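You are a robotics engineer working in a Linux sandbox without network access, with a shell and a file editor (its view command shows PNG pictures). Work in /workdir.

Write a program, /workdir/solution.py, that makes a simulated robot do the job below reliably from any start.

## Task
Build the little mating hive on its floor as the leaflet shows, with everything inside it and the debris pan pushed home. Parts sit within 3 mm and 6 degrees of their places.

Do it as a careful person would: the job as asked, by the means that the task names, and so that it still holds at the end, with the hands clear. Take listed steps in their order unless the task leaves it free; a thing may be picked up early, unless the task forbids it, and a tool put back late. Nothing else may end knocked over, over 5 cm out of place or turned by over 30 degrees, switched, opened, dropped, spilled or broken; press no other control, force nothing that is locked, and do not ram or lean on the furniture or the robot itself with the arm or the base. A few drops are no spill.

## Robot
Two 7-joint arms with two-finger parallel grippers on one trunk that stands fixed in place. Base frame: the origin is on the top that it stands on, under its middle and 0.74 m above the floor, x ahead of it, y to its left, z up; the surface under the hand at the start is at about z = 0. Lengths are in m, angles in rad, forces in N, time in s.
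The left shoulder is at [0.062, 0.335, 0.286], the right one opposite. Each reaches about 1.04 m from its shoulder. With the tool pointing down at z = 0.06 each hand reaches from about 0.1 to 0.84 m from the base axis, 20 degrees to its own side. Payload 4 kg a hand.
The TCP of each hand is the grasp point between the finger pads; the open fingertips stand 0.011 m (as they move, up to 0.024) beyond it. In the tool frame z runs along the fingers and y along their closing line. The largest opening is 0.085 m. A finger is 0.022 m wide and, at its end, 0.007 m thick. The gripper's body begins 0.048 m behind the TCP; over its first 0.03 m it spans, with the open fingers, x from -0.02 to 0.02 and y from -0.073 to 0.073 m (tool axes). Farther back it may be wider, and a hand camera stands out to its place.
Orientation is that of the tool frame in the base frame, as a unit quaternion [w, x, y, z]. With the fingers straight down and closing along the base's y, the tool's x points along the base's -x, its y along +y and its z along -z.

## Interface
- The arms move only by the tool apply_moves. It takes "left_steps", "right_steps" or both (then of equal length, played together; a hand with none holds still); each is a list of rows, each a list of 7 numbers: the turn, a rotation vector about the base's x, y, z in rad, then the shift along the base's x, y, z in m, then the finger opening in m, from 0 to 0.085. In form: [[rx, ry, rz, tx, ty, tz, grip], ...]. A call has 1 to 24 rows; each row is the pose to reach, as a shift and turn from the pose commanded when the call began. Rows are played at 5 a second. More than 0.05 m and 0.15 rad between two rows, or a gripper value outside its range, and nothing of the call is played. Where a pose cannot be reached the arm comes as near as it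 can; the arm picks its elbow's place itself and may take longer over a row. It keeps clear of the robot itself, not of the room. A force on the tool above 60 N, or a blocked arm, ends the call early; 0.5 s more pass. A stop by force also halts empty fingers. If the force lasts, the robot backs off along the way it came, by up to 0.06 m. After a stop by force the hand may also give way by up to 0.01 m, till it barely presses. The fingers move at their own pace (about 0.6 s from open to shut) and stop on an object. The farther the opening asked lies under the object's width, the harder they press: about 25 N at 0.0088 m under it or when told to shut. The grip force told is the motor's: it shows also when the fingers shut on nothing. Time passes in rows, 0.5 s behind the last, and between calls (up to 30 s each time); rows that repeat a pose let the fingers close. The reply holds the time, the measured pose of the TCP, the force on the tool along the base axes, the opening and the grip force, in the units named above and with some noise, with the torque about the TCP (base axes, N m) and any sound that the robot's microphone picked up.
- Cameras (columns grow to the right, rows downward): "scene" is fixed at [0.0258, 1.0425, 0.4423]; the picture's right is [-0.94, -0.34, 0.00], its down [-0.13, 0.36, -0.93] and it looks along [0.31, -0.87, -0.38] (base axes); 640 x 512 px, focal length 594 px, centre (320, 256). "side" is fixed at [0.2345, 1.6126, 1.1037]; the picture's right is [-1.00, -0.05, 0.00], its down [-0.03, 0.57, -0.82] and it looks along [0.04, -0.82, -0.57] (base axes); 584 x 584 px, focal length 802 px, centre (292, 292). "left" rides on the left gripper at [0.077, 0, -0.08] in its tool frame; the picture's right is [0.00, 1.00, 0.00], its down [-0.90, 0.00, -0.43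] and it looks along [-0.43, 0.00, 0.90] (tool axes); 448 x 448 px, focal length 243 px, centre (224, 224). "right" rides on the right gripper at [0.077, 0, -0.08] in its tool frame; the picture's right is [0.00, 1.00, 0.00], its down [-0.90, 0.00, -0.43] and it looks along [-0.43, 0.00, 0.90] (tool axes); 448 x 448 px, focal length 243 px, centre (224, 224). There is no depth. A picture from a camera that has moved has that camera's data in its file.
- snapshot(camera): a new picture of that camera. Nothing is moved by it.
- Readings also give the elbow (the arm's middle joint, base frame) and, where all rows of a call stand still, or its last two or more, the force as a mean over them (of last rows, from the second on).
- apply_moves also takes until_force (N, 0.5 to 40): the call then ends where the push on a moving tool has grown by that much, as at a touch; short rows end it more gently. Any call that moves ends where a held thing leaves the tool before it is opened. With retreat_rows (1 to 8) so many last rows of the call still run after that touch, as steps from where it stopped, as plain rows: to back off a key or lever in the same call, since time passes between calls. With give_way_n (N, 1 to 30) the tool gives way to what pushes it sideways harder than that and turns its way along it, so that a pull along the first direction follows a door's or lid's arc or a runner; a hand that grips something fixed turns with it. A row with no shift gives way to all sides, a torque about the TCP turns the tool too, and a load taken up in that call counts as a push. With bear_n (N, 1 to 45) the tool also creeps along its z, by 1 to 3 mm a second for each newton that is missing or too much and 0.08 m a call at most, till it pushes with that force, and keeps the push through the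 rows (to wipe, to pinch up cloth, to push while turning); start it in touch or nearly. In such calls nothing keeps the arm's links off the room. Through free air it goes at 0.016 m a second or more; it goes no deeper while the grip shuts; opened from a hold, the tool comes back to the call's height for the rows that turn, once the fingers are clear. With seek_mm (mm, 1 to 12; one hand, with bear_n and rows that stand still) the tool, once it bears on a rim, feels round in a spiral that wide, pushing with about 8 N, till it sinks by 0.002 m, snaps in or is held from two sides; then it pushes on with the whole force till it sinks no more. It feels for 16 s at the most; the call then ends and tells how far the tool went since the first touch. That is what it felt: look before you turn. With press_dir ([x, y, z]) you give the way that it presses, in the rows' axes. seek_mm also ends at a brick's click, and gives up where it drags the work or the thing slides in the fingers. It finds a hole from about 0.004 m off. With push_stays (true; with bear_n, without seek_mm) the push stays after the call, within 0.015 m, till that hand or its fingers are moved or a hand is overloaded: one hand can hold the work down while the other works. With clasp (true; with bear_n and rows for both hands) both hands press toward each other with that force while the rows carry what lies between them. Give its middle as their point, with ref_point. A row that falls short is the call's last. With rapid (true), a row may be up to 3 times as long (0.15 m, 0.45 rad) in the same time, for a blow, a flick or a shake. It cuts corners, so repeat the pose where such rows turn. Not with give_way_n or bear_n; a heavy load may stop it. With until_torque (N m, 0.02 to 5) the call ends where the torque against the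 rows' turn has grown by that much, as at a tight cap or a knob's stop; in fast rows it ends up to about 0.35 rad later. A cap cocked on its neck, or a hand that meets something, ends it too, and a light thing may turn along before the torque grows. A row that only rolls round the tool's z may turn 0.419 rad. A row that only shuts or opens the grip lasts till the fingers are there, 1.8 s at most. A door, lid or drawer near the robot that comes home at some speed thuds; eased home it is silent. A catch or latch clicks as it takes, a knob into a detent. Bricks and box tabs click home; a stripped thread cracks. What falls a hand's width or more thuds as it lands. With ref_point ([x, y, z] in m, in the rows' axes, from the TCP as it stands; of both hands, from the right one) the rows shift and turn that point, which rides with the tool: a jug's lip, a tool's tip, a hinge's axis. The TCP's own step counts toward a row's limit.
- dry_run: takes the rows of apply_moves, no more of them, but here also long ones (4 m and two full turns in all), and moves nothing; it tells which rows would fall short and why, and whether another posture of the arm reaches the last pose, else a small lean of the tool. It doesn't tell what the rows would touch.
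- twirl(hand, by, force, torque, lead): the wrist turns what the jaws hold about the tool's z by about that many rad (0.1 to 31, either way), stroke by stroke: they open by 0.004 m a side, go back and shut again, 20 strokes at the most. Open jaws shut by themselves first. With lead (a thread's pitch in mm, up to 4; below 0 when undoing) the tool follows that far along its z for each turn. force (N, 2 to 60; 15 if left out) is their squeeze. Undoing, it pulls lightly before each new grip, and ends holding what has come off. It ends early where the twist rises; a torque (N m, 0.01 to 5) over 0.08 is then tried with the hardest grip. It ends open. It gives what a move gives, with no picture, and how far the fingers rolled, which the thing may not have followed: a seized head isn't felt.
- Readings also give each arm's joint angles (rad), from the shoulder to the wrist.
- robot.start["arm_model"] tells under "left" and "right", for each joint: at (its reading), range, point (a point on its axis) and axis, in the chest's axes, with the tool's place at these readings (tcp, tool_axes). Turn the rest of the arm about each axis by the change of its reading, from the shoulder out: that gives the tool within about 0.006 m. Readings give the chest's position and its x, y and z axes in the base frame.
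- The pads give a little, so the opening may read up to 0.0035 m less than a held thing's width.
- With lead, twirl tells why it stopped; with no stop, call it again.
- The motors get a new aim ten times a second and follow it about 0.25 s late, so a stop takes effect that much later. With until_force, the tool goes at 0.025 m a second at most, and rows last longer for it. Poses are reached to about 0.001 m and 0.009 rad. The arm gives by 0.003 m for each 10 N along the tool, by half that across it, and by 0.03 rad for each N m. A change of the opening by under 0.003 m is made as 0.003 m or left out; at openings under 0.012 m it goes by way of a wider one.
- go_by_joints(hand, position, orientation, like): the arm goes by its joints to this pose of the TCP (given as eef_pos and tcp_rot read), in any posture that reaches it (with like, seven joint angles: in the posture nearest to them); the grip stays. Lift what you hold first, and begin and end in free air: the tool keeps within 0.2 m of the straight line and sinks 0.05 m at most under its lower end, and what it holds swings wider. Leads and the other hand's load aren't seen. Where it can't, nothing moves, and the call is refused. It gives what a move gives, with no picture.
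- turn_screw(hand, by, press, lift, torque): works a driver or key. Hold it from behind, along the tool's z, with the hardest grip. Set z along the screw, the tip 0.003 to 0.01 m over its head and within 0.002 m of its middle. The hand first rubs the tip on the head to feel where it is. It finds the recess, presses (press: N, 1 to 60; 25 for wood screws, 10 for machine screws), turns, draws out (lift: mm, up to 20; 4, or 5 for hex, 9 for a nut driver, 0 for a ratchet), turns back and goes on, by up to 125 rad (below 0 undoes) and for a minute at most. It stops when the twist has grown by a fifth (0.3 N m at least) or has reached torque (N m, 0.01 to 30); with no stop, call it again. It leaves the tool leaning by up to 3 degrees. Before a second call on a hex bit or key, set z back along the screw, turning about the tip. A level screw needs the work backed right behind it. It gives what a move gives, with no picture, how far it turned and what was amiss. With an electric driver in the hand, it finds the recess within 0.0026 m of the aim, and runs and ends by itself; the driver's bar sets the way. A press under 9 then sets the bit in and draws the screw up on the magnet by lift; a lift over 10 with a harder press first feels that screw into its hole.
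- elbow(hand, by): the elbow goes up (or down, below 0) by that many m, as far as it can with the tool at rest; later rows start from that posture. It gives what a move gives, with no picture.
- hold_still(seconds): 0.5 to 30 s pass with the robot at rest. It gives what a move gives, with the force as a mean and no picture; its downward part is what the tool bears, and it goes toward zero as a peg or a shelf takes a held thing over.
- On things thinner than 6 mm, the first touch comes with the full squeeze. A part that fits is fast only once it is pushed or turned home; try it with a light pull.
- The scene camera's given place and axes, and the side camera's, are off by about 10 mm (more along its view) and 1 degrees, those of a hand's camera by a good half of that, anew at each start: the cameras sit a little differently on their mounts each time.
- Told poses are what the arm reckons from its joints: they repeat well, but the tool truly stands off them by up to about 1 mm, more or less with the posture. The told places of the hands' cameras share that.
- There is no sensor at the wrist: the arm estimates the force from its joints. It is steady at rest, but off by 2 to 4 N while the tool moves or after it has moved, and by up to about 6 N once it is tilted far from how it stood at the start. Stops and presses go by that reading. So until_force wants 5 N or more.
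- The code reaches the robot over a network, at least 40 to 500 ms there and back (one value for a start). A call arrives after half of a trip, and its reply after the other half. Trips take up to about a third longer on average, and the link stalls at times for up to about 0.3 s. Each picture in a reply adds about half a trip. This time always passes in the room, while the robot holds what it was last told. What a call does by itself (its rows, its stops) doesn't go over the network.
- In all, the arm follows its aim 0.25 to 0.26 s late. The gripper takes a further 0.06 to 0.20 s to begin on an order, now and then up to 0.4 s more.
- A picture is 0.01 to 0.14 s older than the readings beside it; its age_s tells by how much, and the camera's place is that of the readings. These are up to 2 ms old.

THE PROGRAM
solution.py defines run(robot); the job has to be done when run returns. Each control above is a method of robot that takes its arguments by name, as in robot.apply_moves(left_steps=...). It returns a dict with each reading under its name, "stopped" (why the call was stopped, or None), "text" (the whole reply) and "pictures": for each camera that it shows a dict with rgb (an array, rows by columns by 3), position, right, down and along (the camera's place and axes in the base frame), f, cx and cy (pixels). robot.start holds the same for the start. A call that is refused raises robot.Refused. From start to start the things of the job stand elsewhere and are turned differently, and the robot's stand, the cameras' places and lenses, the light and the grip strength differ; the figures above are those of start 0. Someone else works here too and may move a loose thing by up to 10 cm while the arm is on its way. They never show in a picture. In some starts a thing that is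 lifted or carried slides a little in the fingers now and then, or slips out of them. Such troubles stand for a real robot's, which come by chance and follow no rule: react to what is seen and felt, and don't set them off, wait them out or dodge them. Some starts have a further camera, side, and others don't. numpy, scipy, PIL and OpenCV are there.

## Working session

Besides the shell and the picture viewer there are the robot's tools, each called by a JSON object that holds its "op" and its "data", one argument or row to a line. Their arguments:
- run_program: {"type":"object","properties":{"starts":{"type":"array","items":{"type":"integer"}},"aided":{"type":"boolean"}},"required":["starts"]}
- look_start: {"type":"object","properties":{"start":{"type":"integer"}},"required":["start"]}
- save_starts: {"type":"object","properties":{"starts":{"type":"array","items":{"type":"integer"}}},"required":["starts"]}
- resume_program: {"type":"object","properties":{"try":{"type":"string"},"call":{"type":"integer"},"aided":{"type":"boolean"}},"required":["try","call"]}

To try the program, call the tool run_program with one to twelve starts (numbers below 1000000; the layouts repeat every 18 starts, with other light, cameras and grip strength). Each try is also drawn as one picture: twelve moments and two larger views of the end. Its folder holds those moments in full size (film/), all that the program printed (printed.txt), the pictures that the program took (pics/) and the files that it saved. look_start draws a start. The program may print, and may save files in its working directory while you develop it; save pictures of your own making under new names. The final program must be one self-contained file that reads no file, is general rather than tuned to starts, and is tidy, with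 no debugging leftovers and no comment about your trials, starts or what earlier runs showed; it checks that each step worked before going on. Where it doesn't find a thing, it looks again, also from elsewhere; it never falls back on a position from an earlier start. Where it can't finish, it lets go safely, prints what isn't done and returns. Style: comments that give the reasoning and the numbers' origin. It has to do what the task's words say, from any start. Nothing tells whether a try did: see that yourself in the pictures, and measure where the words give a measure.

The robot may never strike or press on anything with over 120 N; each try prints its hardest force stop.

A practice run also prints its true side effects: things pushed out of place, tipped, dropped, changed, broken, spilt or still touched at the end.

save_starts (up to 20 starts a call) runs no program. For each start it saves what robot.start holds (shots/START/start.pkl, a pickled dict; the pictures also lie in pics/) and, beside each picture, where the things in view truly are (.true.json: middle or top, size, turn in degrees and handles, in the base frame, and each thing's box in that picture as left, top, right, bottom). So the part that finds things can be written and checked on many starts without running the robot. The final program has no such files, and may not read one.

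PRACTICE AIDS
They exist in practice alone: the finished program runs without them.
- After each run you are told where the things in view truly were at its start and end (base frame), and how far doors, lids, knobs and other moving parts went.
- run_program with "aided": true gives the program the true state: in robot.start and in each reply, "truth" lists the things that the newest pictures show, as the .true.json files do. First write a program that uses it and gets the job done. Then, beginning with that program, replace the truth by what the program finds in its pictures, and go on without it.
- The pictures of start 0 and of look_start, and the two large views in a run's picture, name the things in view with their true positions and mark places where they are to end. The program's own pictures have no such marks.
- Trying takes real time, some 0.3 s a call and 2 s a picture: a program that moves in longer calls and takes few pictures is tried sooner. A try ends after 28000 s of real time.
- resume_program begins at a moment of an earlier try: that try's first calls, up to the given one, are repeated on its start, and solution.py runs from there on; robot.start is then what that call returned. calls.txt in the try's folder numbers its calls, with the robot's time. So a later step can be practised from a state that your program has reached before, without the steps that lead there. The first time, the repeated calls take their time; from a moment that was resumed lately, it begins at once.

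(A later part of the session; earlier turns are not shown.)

View /tmp/a.png

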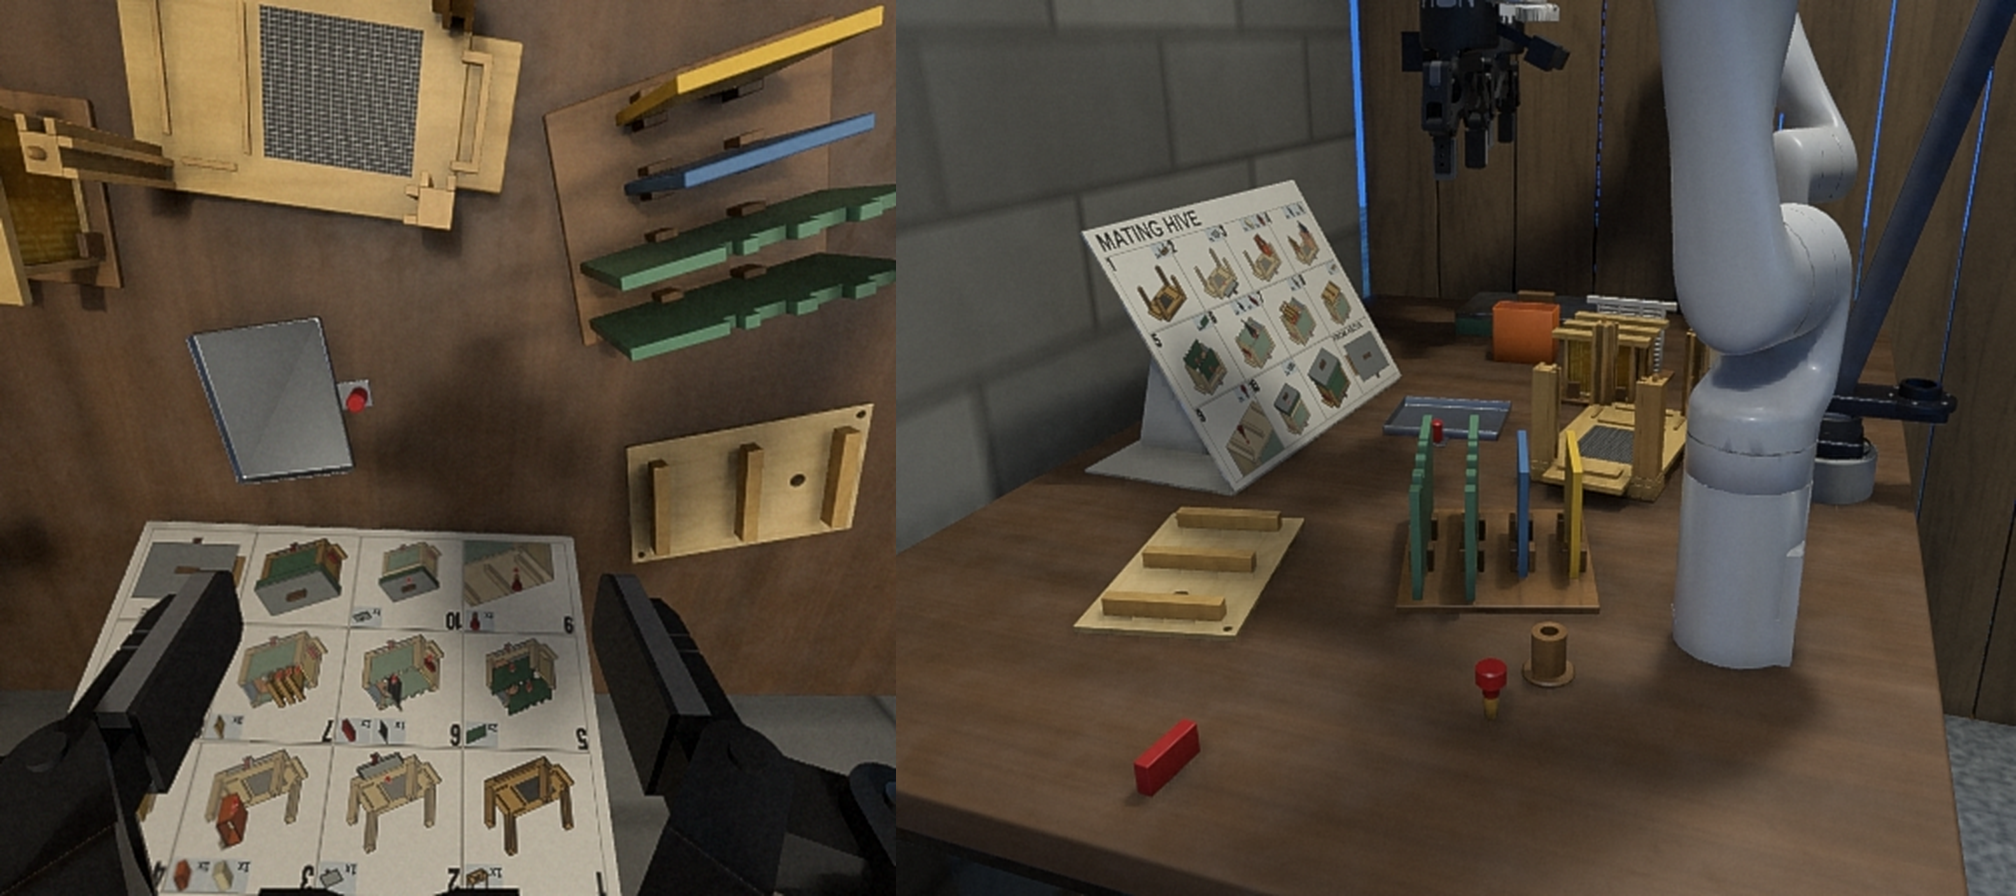

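```bash
cd /workdir; mkdir -p dev; cat > /tmp/t.py <<'E'
import pickle,numpy as np
d=pickle.load(open('shots/0/start.pkl','rb'))
P=d['pictures']
def ray(p,u,v):
    r=p['along']+p['right']*(u-p['cx'])/p['f']+p['down']*(v-p['cy'])/p['f']; return p['position'],r/np.linalg.norm(r)
def onz(p,u,v,z=0):
    o,r=ray(p,u,v); return o+r*(z-o[2])/r[2]
def tri(rs):
    A=sum(np.eye(3)-np.outer(r,r) for o,r in rs); b=sum((np.eye(3)-np.outer(r,r))@o for o,r in rs); return np.linalg.solve(A,b)
print(onz(P['left'],573/2,537/2),onz(P['left'],147/2,521/2))
sc=lambda u,v:ray(P['scene'],(u-896)/1.75,v/1.75)
print(tri([sc(1083,232),ray(P['side'],91,238)]),tri([sc(1294,181),ray(P['side'],143,156)]))
E
python3 /tmp/t.py
```

```text
[0.58648634 0.20535522 0.        ] [ 5.66073739e-01 -2.23804379e-01  5.55111512e-17]
[0.72627757 0.19377295 0.24856836] [ 0.69938975 -0.20105389  0.24968407]
```

```bash
cd /workdir; cat > dev/base.py <<'E'
import numpy as np, pickle
from scipy.spatial.transform import Rotation as Rot
def quat2R(q): return Rot.from_quat([q[1],q[2],q[3],q[0]]).as_matrix()
def unit(v): v=np.asarray(v,float); return v/np.linalg.norm(v)
def Rz(a): return Rot.from_rotvec([0,0,a]).as_matrix()
DOWN=np.diag([-1.,1,-1])
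CAM_P=np.array([0.077,0,-0.08]); 
CAM_R=np.array([[0,1,0],[-0.9021,0,-0.4316],[-0.4316,0,0.9021]]).T
class Bot:
    def __init__(s,robot):
        s.r=robot; s.last=robot.start; s.grip={'left':0.085,'right':0.085}; s.log=[]
    def pose(s,h): return np.array(s.last[h+'_eef_pos']),quat2R(s.last[h+'_tcp_rot'])
    def go(s,h,p,R=None,grip=None,step=0.045,rstep=0.14,**kw):
        if grip is not None: s.grip[h]=grip
        for _ in range(4):
            p0,R0=s.pose(h)
            if R is None: R=R0
            dp=np.array(p)-p0; rv=Rot.from_matrix(R@R0.T).as_rotvec()
            n=int(max(1,np.ceil(np.linalg.norm(dp)/step),np.ceil(np.linalg.norm(rv)/rstep)))
            rows=[list(rv*i/n)+list(dp*i/n)+[s.grip[h]] for i in range(1,min(n,24)+1)]
            s.last=s.r.apply_moves(**{h+'_steps':[[float(x) for x in r] for r in rows]},**kw)
            if s.last['stopped']: print('STOP',s.last['stopped']); break
            if n<=24: break
        e=np.linalg.norm(s.pose(h)[0]-p)
        if e>0.003: print('short',h,p,round(e,4))
        return s.last
    def snap(s,h,tag=''):
        r=s.r.snapshot(camera=h); pic=r['pictures'][h]
        s.log.append(dict(tag=tag,hand=h,pic=pic,pose=s.pose(h),truth=r.get('truth'),read={k:v for k,v in r.items() if k not in('pictures','truth')}))
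        return pic
    def save(s,n='log.pkl'): pickle.dump(s.log,open(n,'wb'))
def look_pose(target,along,dist,downhint):
    z=unit(along); y=np.asarray(downhint,float); y=unit(y-z*(y@z)); x=np.cross(y,z)
    Rc=np.array([x,y,z]).T; R=Rc@CAM_R.T; R=Rot.from_matrix(R).as_matrix()
    return np.array(target)-z*dist-R@CAM_P,R
E
cat dev/base.py > solution.py; cat >> solution.py <<'E'
def run(robot):
    b=Bot(robot)
    print([a for a in dir(robot) if not a.startswith('_')])
    bl,br,tl,tr=map(np.array,([0.586,0.2,0],[0.566,-0.21,0],[0.726,0.19,0.25],[0.70,-0.21,0.25]))
    n=unit(np.cross(tl-bl,br-bl)); n=n*np.sign(n[0])
    r=b.go('right',[0.4,-0.5,0.35])
    print(r['text']); print(r.keys(), r['pictures'].keys())
    first=True
    for row,v in enumerate((0.74,0.45,0.16)):
        us=[0.13,0.38,0.62,0.87]
        if row==1: us=us[::-1]
        for u in us:
            t=(bl*(1-u)+br*u)*(1-v)+(tl*(1-u)+tr*u)*v
            p,R=look_pose(t+unit(tl-bl)*0.012,n,0.145,[0,0,1])
            if first: b.go('left',p-n*0.1,R,grip=0.085); first=False
            b.go('left',p,R)
            b.snap('left',f'leaf{row}_{u}')
    r=robot.snapshot(camera='left'); print(r['text'], r.keys())
    b.go('left',b.pose('left')[0]+[-0.05,0,0.15])
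    b.save()
E
```

```text
(no output)
```

{"op": "run_program", "data": {
  "starts": [0],
  "aided": true
}}

```text
start 0: the program ran to its end; ended at 32 s after 28 calls; force stops 0; side effects: none; picture: runs/002_start0/film.png
truly, at the start (base frame, m): hive floor middle [0.215, 0.003, 0.067], turned -96.0 degrees; debris pan middle [0.434, -0.05, 0.014], turned -172.0 degrees; notched side wall middle [0.294, 0.271, 0.058], turned -73.0 degrees; notched side wall middle [0.336, 0.284, 0.058], turned -73.0 degrees; entrance wall middle [0.209, 0.245, 0.058], turned -73.0 degrees; end wall middle [0.252, 0.258, 0.058], turned -73.0 degrees; wax frame middle [0.268, -0.276, 0.051], turned -95.0 degrees; wax frame middle [0.272, -0.23, 0.051], turned -95.0 degrees; wax frame middle [0.276, -0.184, 0.051], turned -95.0 degrees; queen excluder middle [0.264, -0.322, 0.057], turned -95.0 degrees; feeder middle [0.419, -0.348, 0.04], turned -87.0 degrees; bee candy middle [0.148, -0.403, 0.017], turned 115.0 degrees; crown board middle [0.516, 0.369, 0.011], turned -78.0 degrees; queen cell middle [0.207, 0.49, 0.022], turned -45.0 degrees; entrance block middle [0.387, 0.61, 0.012], turned -5.0 degrees; hive roof middle [0.454, -0.533, 0.029], turned -177.0 degrees
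truly, at the end (base frame, m): hive floor middle [0.215, 0.003, 0.067], turned -96.0 degrees; debris pan middle [0.434, -0.05, 0.014], turned -172.0 degrees; notched side wall middle [0.294, 0.271, 0.058], turned -73.0 degrees; notched side wall middle [0.336, 0.284, 0.058], turned -73.0 degrees; entrance wall middle [0.209, 0.245, 0.058], turned -73.0 degrees; end wall middle [0.252, 0.258, 0.058], turned -73.0 degrees; wax frame middle [0.268, -0.276, 0.051], turned -95.0 degrees; wax frame middle [0.272, -0.23, 0.051], turned -95.0 degrees; wax frame middle [0.276, -0.184, 0.051], turned -95.0 degrees; queen excluder middle [0.264, -0.322, 0.057], turned -95.0 degrees; feeder middle [0.419, -0.348, 0.04], turned -87.0 degrees; bee candy middle [0.148, -0.403, 0.017], turned 115.0 degrees; crown board middle [0.516, 0.369, 0.011], turned -78.0 degrees; queen cell middle [0.207, 0.49, 0.022], turned -45.0 degrees; entrance block middle [0.387, 0.61, 0.012], turned -5.0 degrees; hive roof middle [0.454, -0.533, 0.029], turned -177.0 degrees
['Refused', 'start']
time_s: 2.5
left_eef_pos: [0.3683, 0.0772, 0.3272]
left_tcp_rot: [0.0, 0.0, 1.0, 0.0]
left_ft_force: [0.0, 0.0, 0.3]
left_torque: [0.01, -0.03, 0.0]
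left_finger_gap: 0.0851
left_grasp_force: 0.1
left_joint angles: [0.468, 0.23, -0.278, 1.539, 0.063, 1.381, 2.393]
left_elbow: [0.1469, 0.292, 0.6961]
right_eef_pos: [0.4007, -0.4985, 0.3501]
right_tcp_rot: [0.0, 0.0, 1.0, -0.001]
right_ft_force: [0.6, 0.5, 0.7]
right_torque: [0.02, 0.14, -0.03]
right_finger_gap: 0.0851
right_grasp_force: 0.2
right_joint angles: [-1.354, 0.702, -1.723, 1.513, 0.703, 1.714, 2.847]
right_elbow: [0.1049, -0.5931, 0.611]
right joints allow a turn about the tool's z of: [6.283, -0.524]
chest position: [-0.0, -0.0002, 0.2861]
chest axes: [[1.0, 0.0, 0.0], [0.0, 1.0, 0.0], [0.0, 0.0, 1.0]]
dict_keys(['stopped', 'text', 'time_s', 'left_eef_pos', 'left_tcp_rot', 'left_ft_force', 'left_torque', 'left_finger_gap', 'left_grasp_force', 'left_joint angles', 'left_elbow', 'right_eef_pos', 'right_tcp_rot', 'right_ft_force', 'right_torque', 'right_finger_gap', 'right_grasp_force', 'right_joint angles', 'right_elbow', "right joints allow a turn about the tool's z of", 'chest position', 'chest axes', 'truth', 'pictures']) dict_keys([])
taken dict_keys(['stopped', 'text', 'taken', 'truth', 'pictures'])
```

```bash
cd /workdir; ls -R runs/002_start0 | head -70; cat runs/002_start0/calls.txt | head -40; python3 -c "
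import pickle
from PIL import Image
L=pickle.load(open('runs/002_start0/log.pkl','rb'))
order=[0,1,2,3,7,6,5,4,8,9,10,11]
for part in range(3):
    W=Image.new('RGB',(1792,1792))
    for k in range(4):
        im=Image.fromarray(L[order[part*4+k]]['pic']['rgb']).rotate(180).resize((896,896),Image.LANCZOS)
        W.paste(im,(896*(k%2),896*(k//2)))
    W.save(f'/tmp/leaf{part}.png')
"
```

```text
runs/002_start0:
calls.txt
film
film.png
log.pkl
pics
printed.txt
solution.py

runs/002_start0/film:
00_0s.png
01_6s.png
02_6s.png
03_12s.png
04_12s.png
05_18s.png
06_18s.png
07_24s.png
08_24s.png
09_29s.png
10_29s.png
11_32s.png

runs/002_start0/pics:
000_left.json
000_left.png
000_right.json
000_right.png
000_scene.json
000_scene.png
000_side.json
000_side.png
005_left.json
005_left.png
007_left.json
007_left.png
009_left.json
009_left.png
012_left.json
012_left.png
014_left.json
014_left.png
016_left.json
016_left.png
019_left.json
019_left.png
021_left.json
021_left.png
023_left.json
023_left.png
026_left.json
026_left.png
028_left.json
028_left.png
030_left.json
030_left.png
031_left.json
031_left.png
1 2.5 s apply_moves
2 4.7 s apply_moves
3 6.2 s apply_moves
4 6.5 s snapshot
5 8.1 s apply_moves
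6 8.4 s snapshot
7 10.0 s apply_moves
8 10.3 s snapshot
9 12.2 s apply_moves
10 12.5 s snapshot
11 14.1 s apply_moves
12 14.5 s snapshot
13 16.1 s apply_moves
14 16.5 s snapshot
15 18.1 s apply_moves
16 18.4 s snapshot
17 19.9 s apply_moves
18 20.3 s snapshot
19 21.7 s apply_moves
20 22.0 s snapshot
21 23.6 s apply_moves
22 23.9 s snapshot
23 26.2 s apply_moves
24 26.5 s snapshot
25 28.2 s apply_moves
26 28.5 s snapshot
27 29.0 s snapshot
28 31.5 s apply_moves
```

View /tmp/leaf0.png

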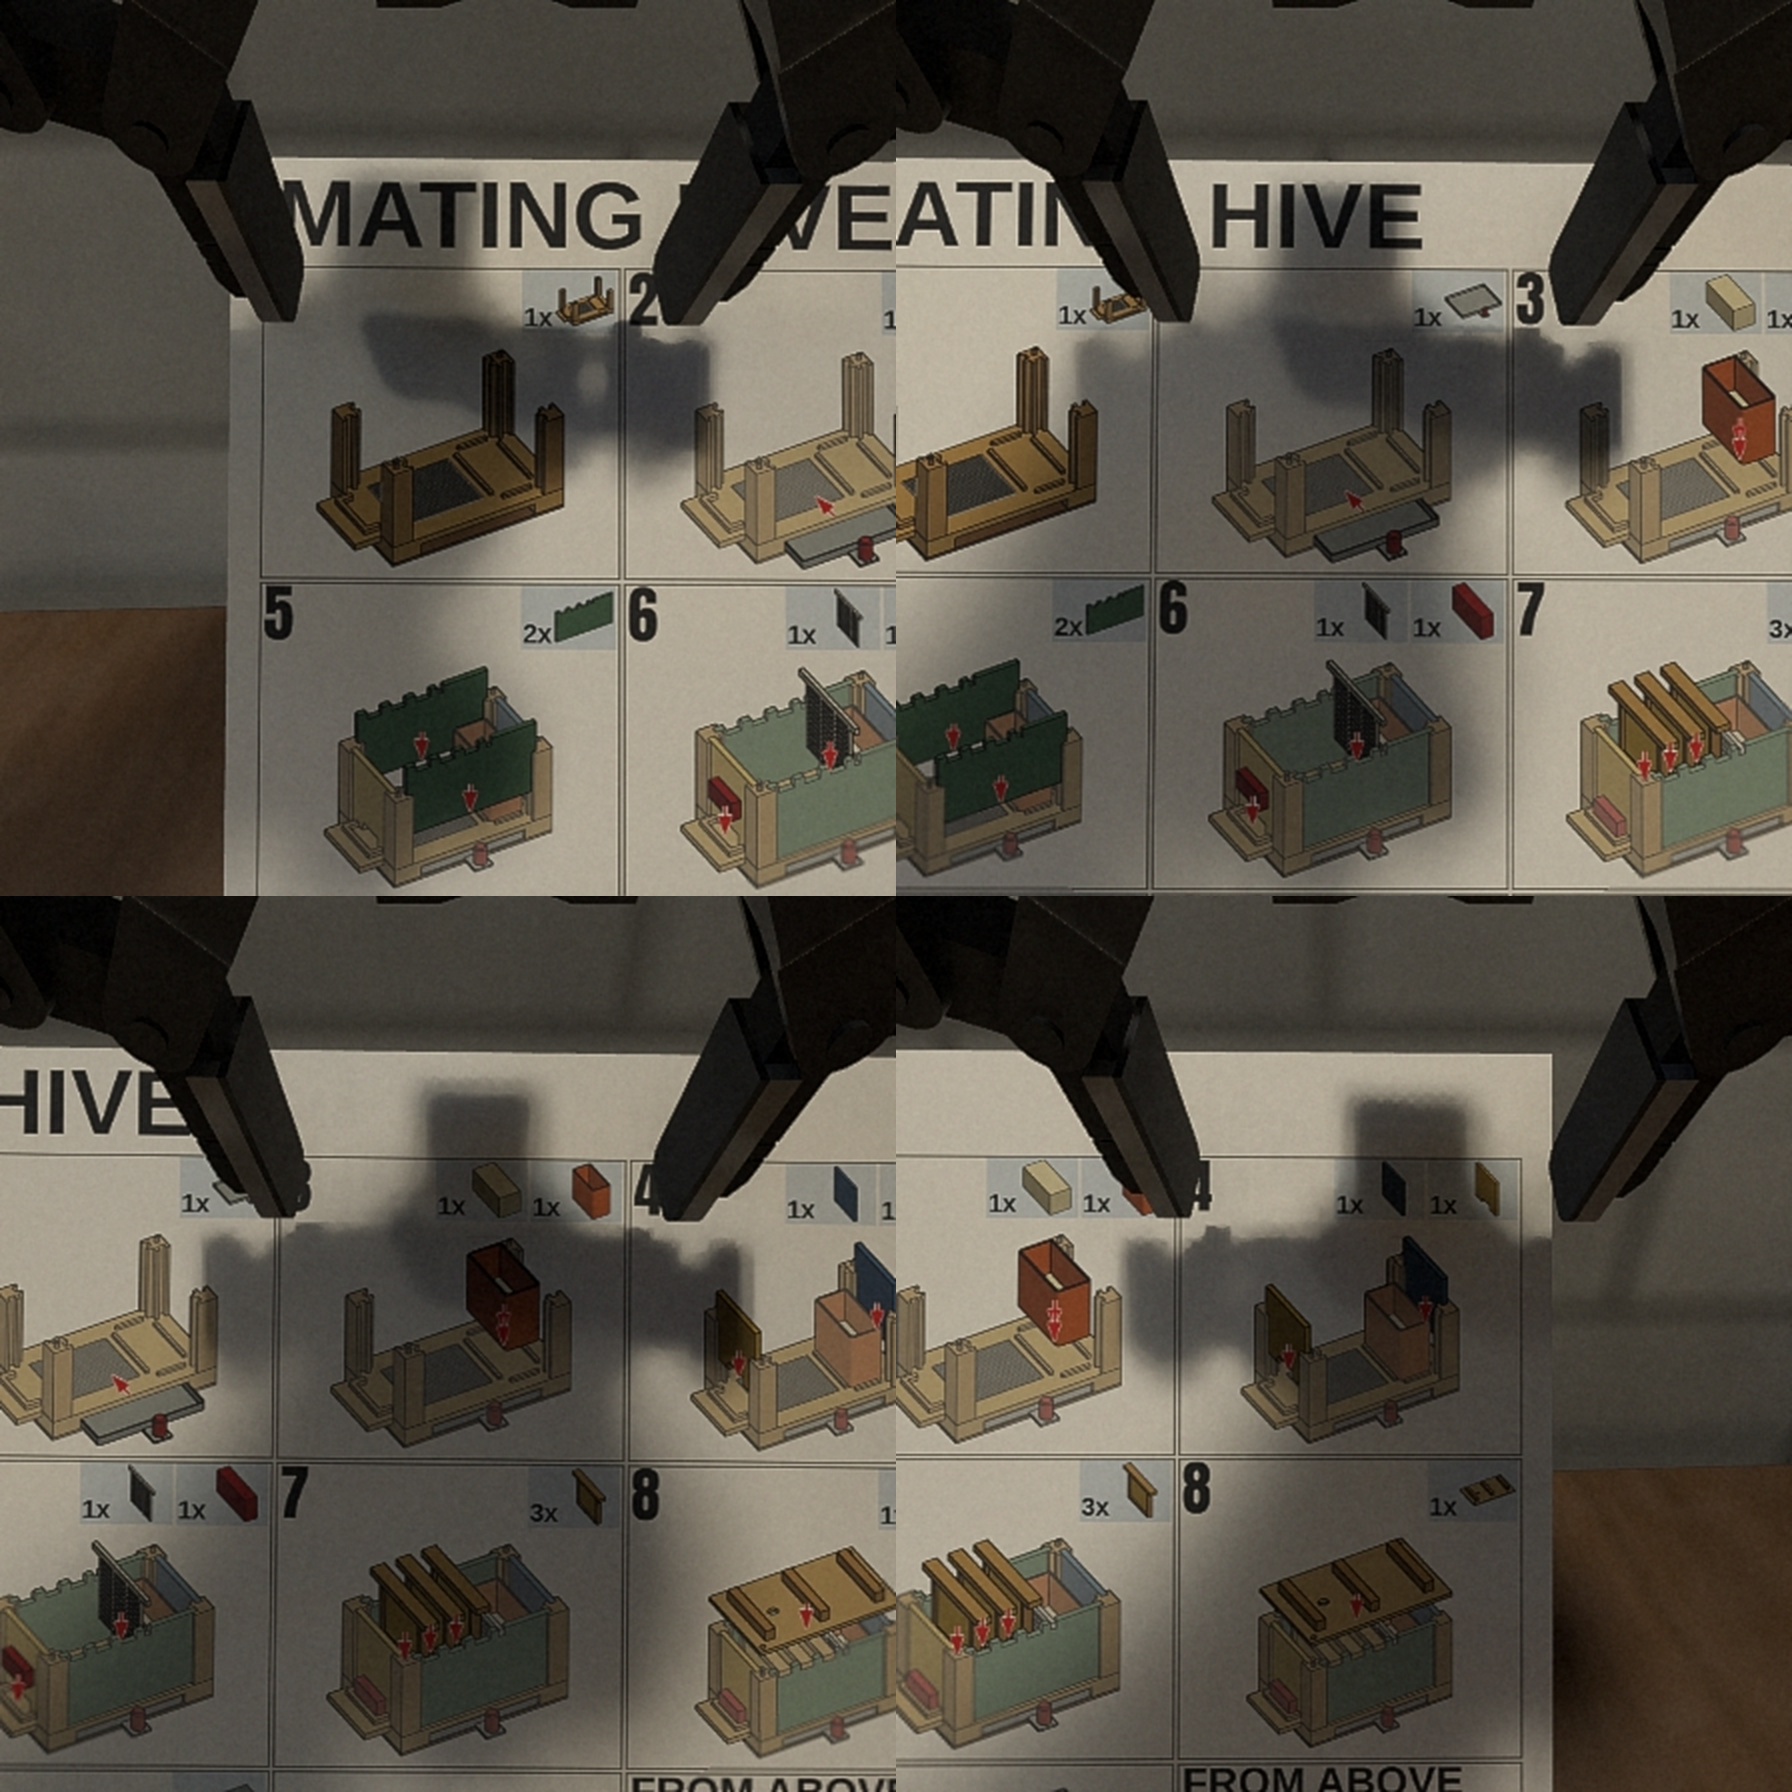

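View /tmp/leaf2.png

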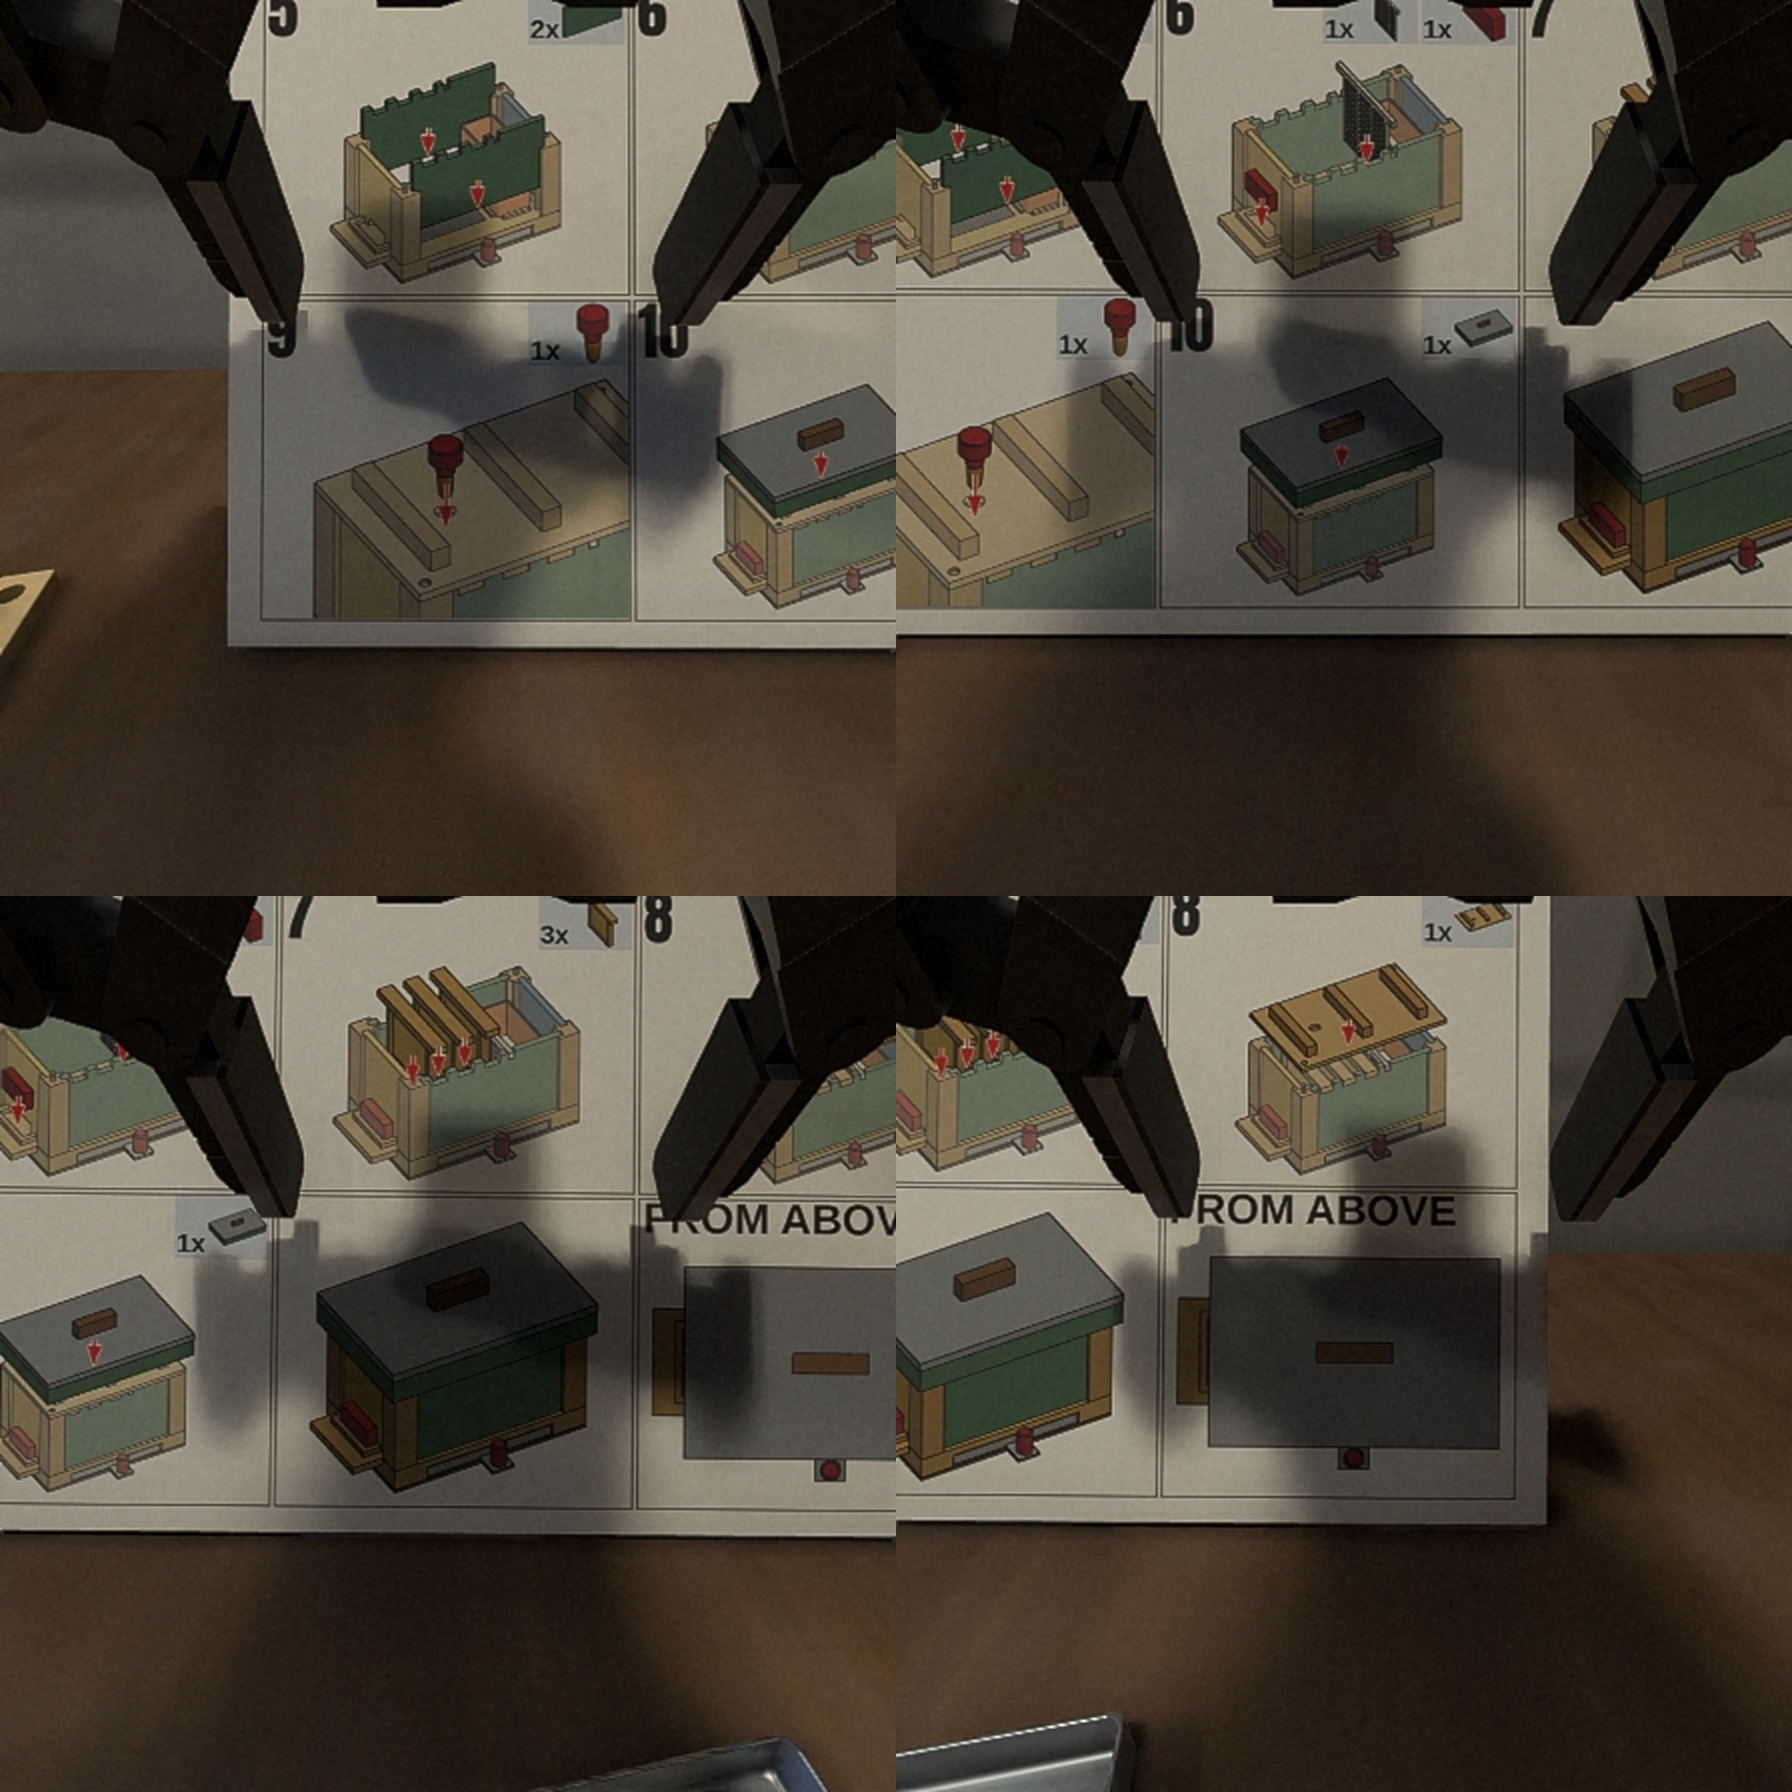

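```bash
cd /workdir; cat dev/base.py > solution.py; cat >> solution.py <<'E'
def view(b,h,t,az,el,dist,tag,flip=False):
    # camera looks at t from azimuth az (direction of looking), el = angle from vertical
    a=np.radians(az); e=np.radians(el)
    along=np.array([np.cos(a)*np.sin(e),np.sin(a)*np.sin(e),-np.cos(e)])
    dh=np.array([np.cos(a)*np.cos(e),np.sin(a)*np.cos(e),np.sin(e)])
    p,R=look_pose(t,along,dist,dh)
    q=Rot.from_matrix(R).as_quat(); 
    b.go(h,p,R)
    b.snap(h,tag)
def run(robot):
    b=Bot(robot)
    r=robot.dry_run(left_steps=[[0,0,0,-0.1,0,0,0.085],[0,0,2.,-0.1,0,0,0.085],[0,0,-2,-0.1,0,0,0.085],[0,0,-2,-0.4,0,-0.1,0.085]]); print(r)
    b.go('right',[0.4,-0.5,0.35])
    T=np.array([0.215,0.003,0.05])
    for az in (0,45,90,135,180,225,270):
        view(b,'left',T,az,25,0.27,f'floor')
        print(az,b.last['left_joint angles'],b.last['left_elbow'],[v for k,v in b.last.items() if 'allow' in k])
    for az in (225,180,135,90):
        view(b,'left',T,az,50,0.24,f'floor')
        print(az,b.last['left_joint angles'],b.last['left_elbow'],[v for k,v in b.last.items() if 'allow' in k])
    b.go('left',b.pose('left')[0]+[0,0,0.1])
    b.save()
E
```

```text
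(no output)
```

{"op": "run_program", "data": {
  "starts": [0]
}}

```text
start 0: the program ran to its end; ended at 33 s after 25 calls; force stops 0; side effects: none; picture: runs/003_start0/film.png
truly, at the start (base frame, m): hive floor middle [0.215, 0.003, 0.067], turned -96.0 degrees; debris pan middle [0.434, -0.05, 0.014], turned -172.0 degrees; notched side wall middle [0.294, 0.271, 0.058], turned -73.0 degrees; notched side wall middle [0.336, 0.284, 0.058], turned -73.0 degrees; entrance wall middle [0.209, 0.245, 0.058], turned -73.0 degrees; end wall middle [0.252, 0.258, 0.058], turned -73.0 degrees; wax frame middle [0.268, -0.276, 0.051], turned -95.0 degrees; wax frame middle [0.272, -0.23, 0.051], turned -95.0 degrees; wax frame middle [0.276, -0.184, 0.051], turned -95.0 degrees; queen excluder middle [0.264, -0.322, 0.057], turned -95.0 degrees; feeder middle [0.419, -0.348, 0.04], turned -87.0 degrees; bee candy middle [0.148, -0.403, 0.017], turned 115.0 degrees; crown board middle [0.516, 0.369, 0.011], turned -78.0 degrees; queen cell middle [0.207, 0.49, 0.022], turned -45.0 degrees; entrance block middle [0.387, 0.61, 0.012], turned -5.0 degrees; hive roof middle [0.454, -0.533, 0.029], turned -177.0 degrees
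truly, at the end (base frame, m): hive floor middle [0.215, 0.003, 0.067], turned -96.0 degrees; debris pan middle [0.434, -0.05, 0.014], turned -172.0 degrees; notched side wall middle [0.294, 0.271, 0.058], turned -73.0 degrees; notched side wall middle [0.336, 0.284, 0.058], turned -73.0 degrees; entrance wall middle [0.209, 0.245, 0.058], turned -73.0 degrees; end wall middle [0.252, 0.258, 0.058], turned -73.0 degrees; wax frame middle [0.268, -0.276, 0.051], turned -95.0 degrees; wax frame middle [0.272, -0.23, 0.051], turned -95.0 degrees; wax frame middle [0.276, -0.184, 0.051], turned -95.0 degrees; queen excluder middle [0.264, -0.322, 0.057], turned -95.0 degrees; feeder middle [0.419, -0.348, 0.04], turned -87.0 degrees; bee candy middle [0.148, -0.403, 0.017], turned 115.0 degrees; crown board middle [0.516, 0.369, 0.011], turned -78.0 degrees; queen cell middle [0.207, 0.49, 0.022], turned -45.0 degrees; entrance block middle [0.387, 0.61, 0.012], turned -5.0 degrees; hive roof middle [0.454, -0.533, 0.029], turned -177.0 degrees
{'stopped': None, 'text': 'every row is in reach', 'every row is in reach': '', 'pictures': {}}
0 [0.84, 0.241, -0.461, 1.937, 0.119, 0.997, 1.789] [0.1299, 0.261, 0.695] [[2.443, -5.061]]
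45 [0.955, 0.284, -0.318, 1.866, 0.089, 1.0, 1.045] [0.132, 0.2379, 0.69] [[3.142, -5.061]]
90 [1.075, 0.307, -0.115, 1.812, 0.037, 1.016, 0.368] [0.125, 0.221, 0.6869] [[3.84, -4.189]]
135 [1.124, 0.304, 0.04, 1.815, -0.012, 1.012, -0.293] [0.1189, 0.219, 0.6869] [[4.538, -3.491]]
180 [1.187, 0.267, 0.188, 1.873, -0.056, 1.002, -0.979] [0.1069, 0.2278, 0.6909] [[5.411, -2.793]]
225 [1.286, 0.216, 0.312, 1.944, -0.07, 0.997, -1.723] [0.091, 0.243, 0.6961] [[5.061, -1.396]]
270 [1.48, 0.173, 0.459, 2.012, -0.08, 0.983, -2.553] [0.0729, 0.2561, 0.6999] [[5.76, -0.524]]
225 [0.461, 0.356, -0.094, 2.065, -0.492, 0.895, -0.988] [0.194, 0.2701, 0.6799] [[5.934, -2.269]]
180 [0.595, 0.614, -0.209, 1.607, -0.19, 1.243, -0.696] [0.2628, 0.1991, 0.6298] [[5.061, -3.142]]
135 [0.827, 0.775, -0.33, 1.311, 0.098, 1.492, -0.363] [0.2631, 0.1181, 0.5881] [[4.189, -3.665]]
90 [1.04, 0.791, -0.463, 1.326, 0.37, 1.532, 0.026] [0.2148, 0.0771, 0.5839] [[3.491, -3.84]]
```

```bash
cd /workdir; cat > dev/sheet.py <<'E'
import pickle,sys
from PIL import Image, ImageDraw
def sheet(L,idx,out,cols=2,sz=896):
    rows=(len(idx)+cols-1)//cols
    W=Image.new('RGB',(sz*cols,sz*rows))
    for k,i in enumerate(idx):
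        im=Image.fromarray(L[i]['pic']['rgb']).resize((sz,sz),Image.LANCZOS)
        ImageDraw.Draw(im).text((5,5),f"{i} {L[i]['tag']}",fill=(255,255,0))
        W.paste(im,(sz*(k%cols),sz*(k//cols)))
    W.save(out)
if __name__=='__main__':
    L=pickle.load(open(sys.argv[1],'rb')); idx=eval(sys.argv[2])
    sheet(L,list(idx),'/tmp/s.png',int(sys.argv[3]) if len(sys.argv)>3 else 2,int(sys.argv[4]) if len(sys.argv)>4 else 896)
E
python3 dev/sheet.py runs/003_start0/log.pkl '[0,2,8,10]'
```

```text
(no output)
```

View /tmp/s.png

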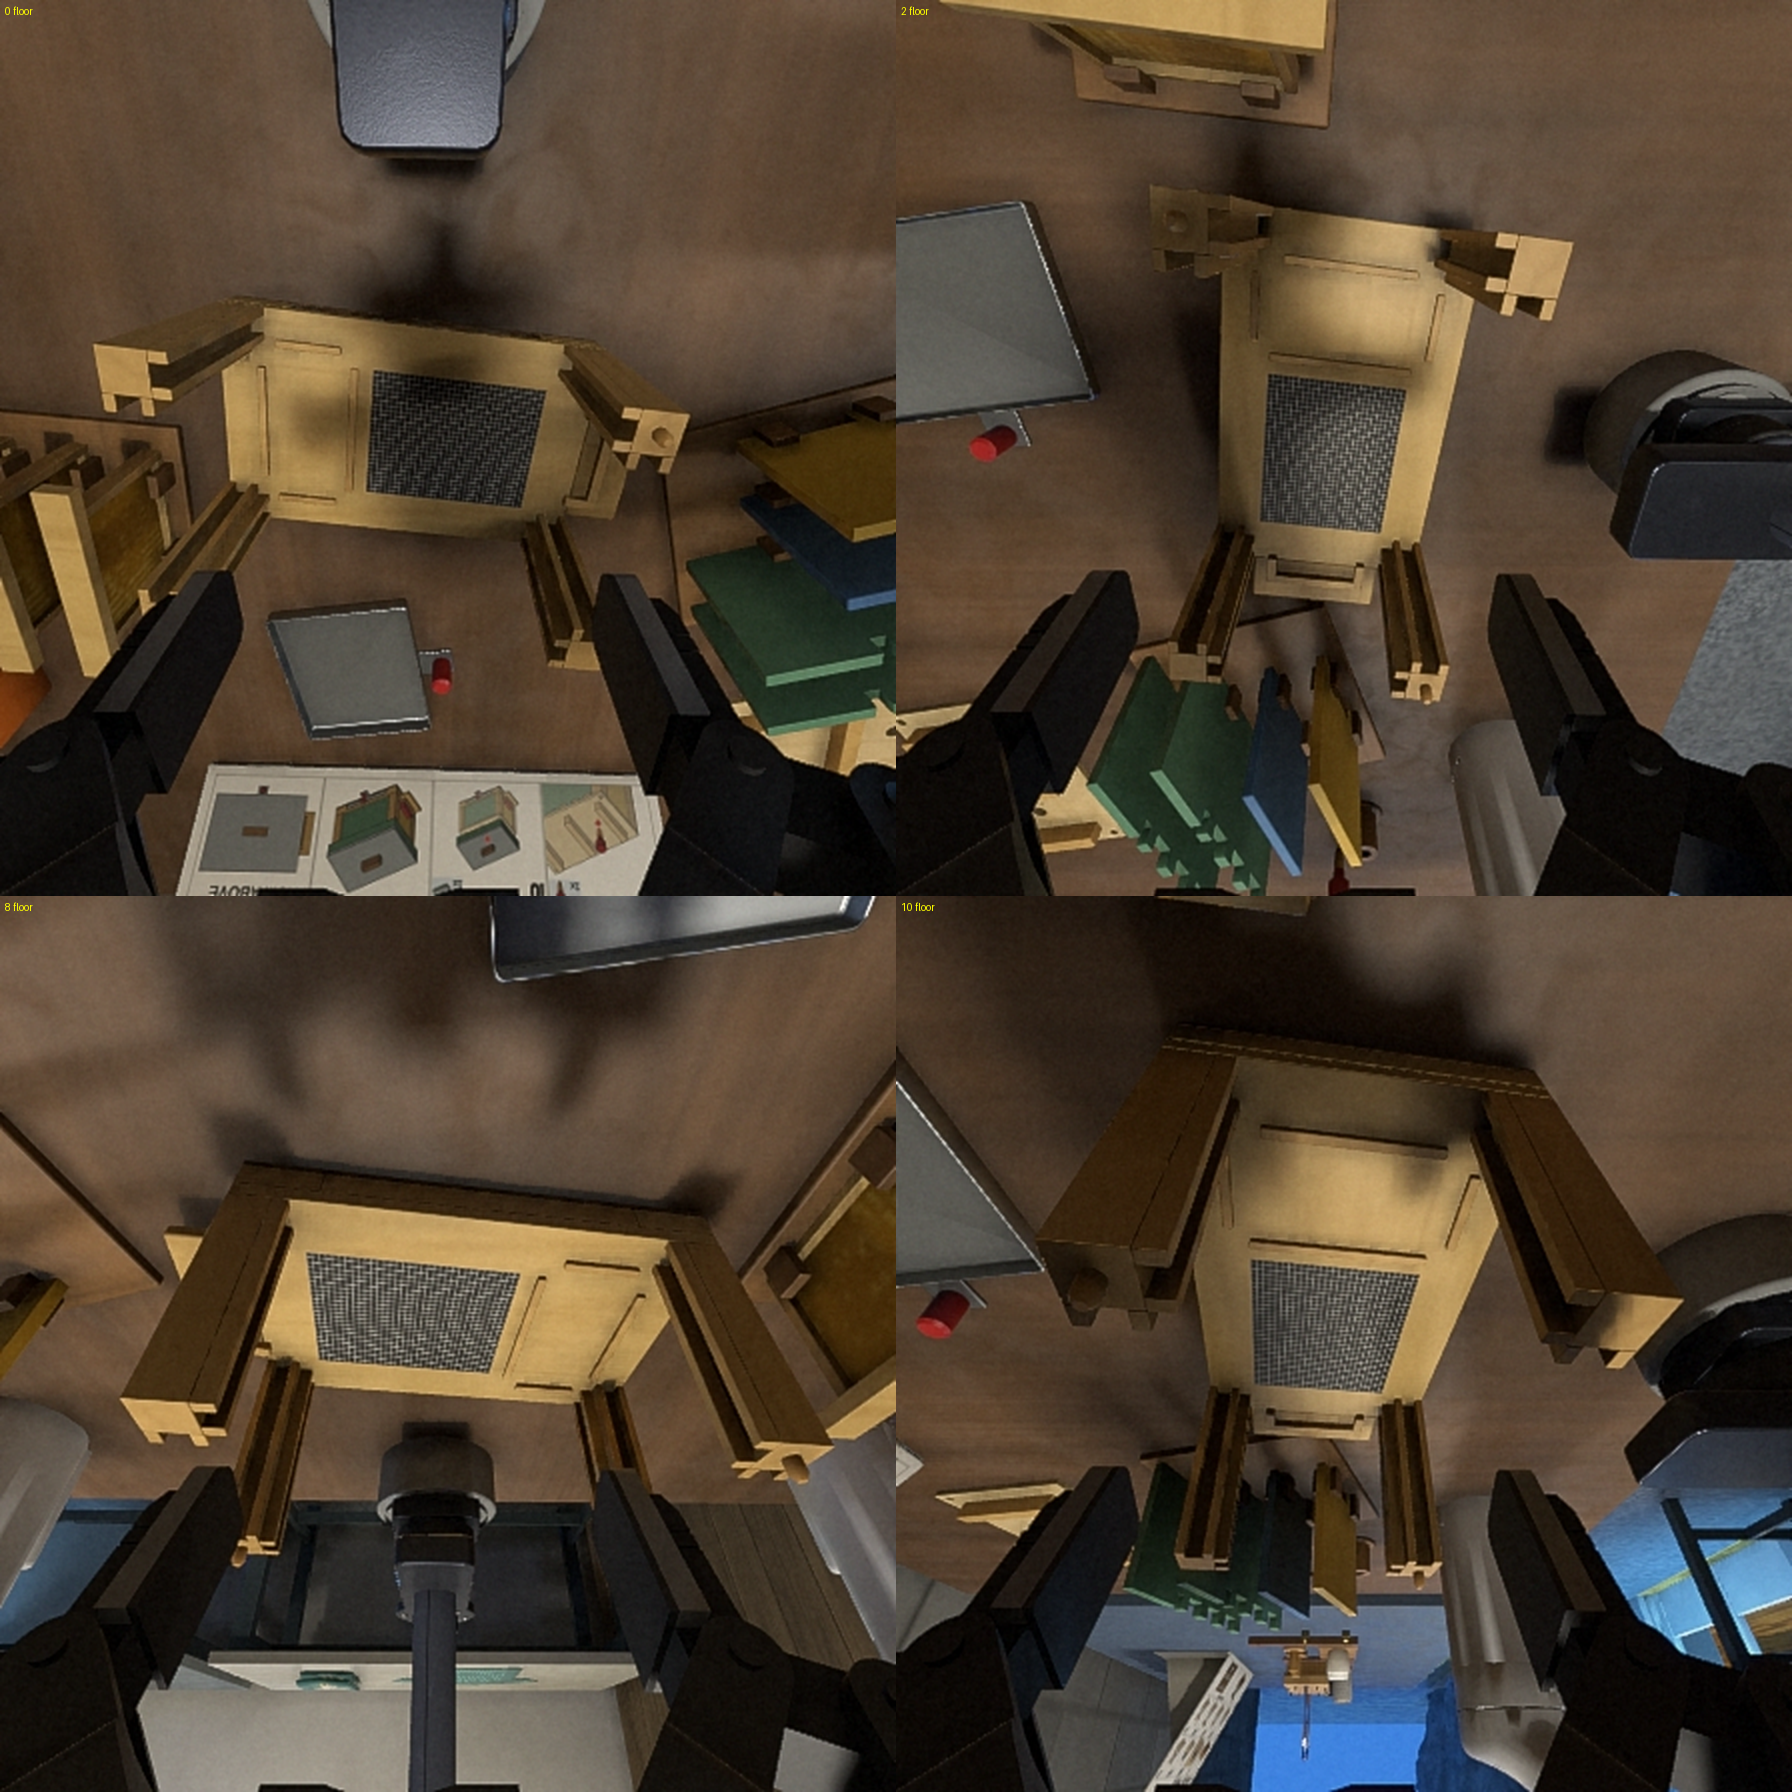

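```bash
cd /workdir; cat >> dev/base.py <<'E'
def view(b,h,t,az,el,dist,tag):
    a=np.radians(az); e=np.radians(el)
    along=np.array([np.cos(a)*np.sin(e),np.sin(a)*np.sin(e),-np.cos(e)])
    dh=np.array([np.cos(a)*np.cos(e),np.sin(a)*np.cos(e),np.sin(e)])
    p,R=look_pose(t,along,dist,dh)
    b.go(h,p,R)
    b.snap(h,tag)
def up(b,h,z=0.3):
    p,R=b.pose(h); b.go(h,[p[0],p[1],max(z,p[2])])
E
cat dev/base.py > solution.py; cat >> solution.py <<'E'
def run(robot):
    b=Bot(robot)
    b.go('right',[0.35,-0.45,0.35])
    L='left'
    T=np.array([0.243,0.09,0.04])
    for az in (0,60,120,180): view(b,L,T,az,10,0.26,'floor')
    view(b,L,T+[0.06,0,-0.02],180,55,0.2,'floor')
    view(b,L,T+[0.06,0.03,-0.02],200,60,0.18,'floor')
    view(b,L,T+[0.06,-0.03,-0.02],150,60,0.18,'floor')
    up(b,L,0.25)
    view(b,L,T+[0,-0.1,0],90,30,0.24,'floor')
    up(b,L,0.25)
    T=np.array([0.448,0.322,0.01])
    for az,el,d in ((90,10,0.17),(45,40,0.17),(135,45,0.17),(180,45,0.17),(200,10,0.17)): view(b,L,T,az,el,d,'pan')
    up(b,L,0.25)
    T=np.array([0.395,0.429,0.025])
    for az,el,d in ((180,10,0.15),(180,55,0.15),(225,55,0.15),(135,55,0.15)): view(b,L,T,az,el,d,'cell')
    up(b,L,0.25)
    T=np.array([0.245,0.39,0.06])
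    for az,el,d in ((180,10,0.22),(180,45,0.24),(135,45,0.22),(90,25,0.22),(225,40,0.24),(240,10,0.22)): view(b,L,T,az,el,d,'walls')
    up(b,L,0.25)
    T=np.array([0.417,0.634,0.01])
    for az,el,d in ((200,10,0.2),(180,45,0.2),(135,45,0.2),(90,25,0.2),(45,40,0.2)): view(b,L,T,az,el,d,'crown')
    up(b,L,0.25)
    T=np.array([0.205,0.581,0.012])
    for az,el,d in ((135,10,0.15),(180,50,0.15),(225,50,0.15)): view(b,L,T,az,el,d,'block')
    up(b,L,0.3)
    b.go(L,[0.4,0.5,0.35])
    L='right'
    T=np.array([0.243,0.09,0.04])
    for az in (0,60,120): view(b,L,T,az,10,0.26,'floor')
    T=np.array([0.235,-0.17,0.06])
    for az,el,d in ((120,10,0.22),(90,50,0.24),(135,45,0.22),(45,40,0.22),(0,10,0.2),(-45,35,0.22),(-90,40,0.22)): view(b,L,T,az,el,d,'frames')
    up(b,L,0.25)
    T=np.array([0.404,-0.157,0.05])
    for az,el,d in ((-90,5,0.19),(-45,40,0.19),(0,25,0.19),(45,40,0.19),(90,40,0.19)): view(b,L,T,az,el,d,'feeder')
    up(b,L,0.25)
    T=np.array([0.53,-0.422,0.03])
    for az,el,d in ((90,10,0.22),(45,45,0.22),(0,50,0.22),(-45,45,0.22),(-90,30,0.22)): view(b,L,T,az,el,d,'roof')
    up(b,L,0.3)
    b.save()
E
```

```text
(no output)
```

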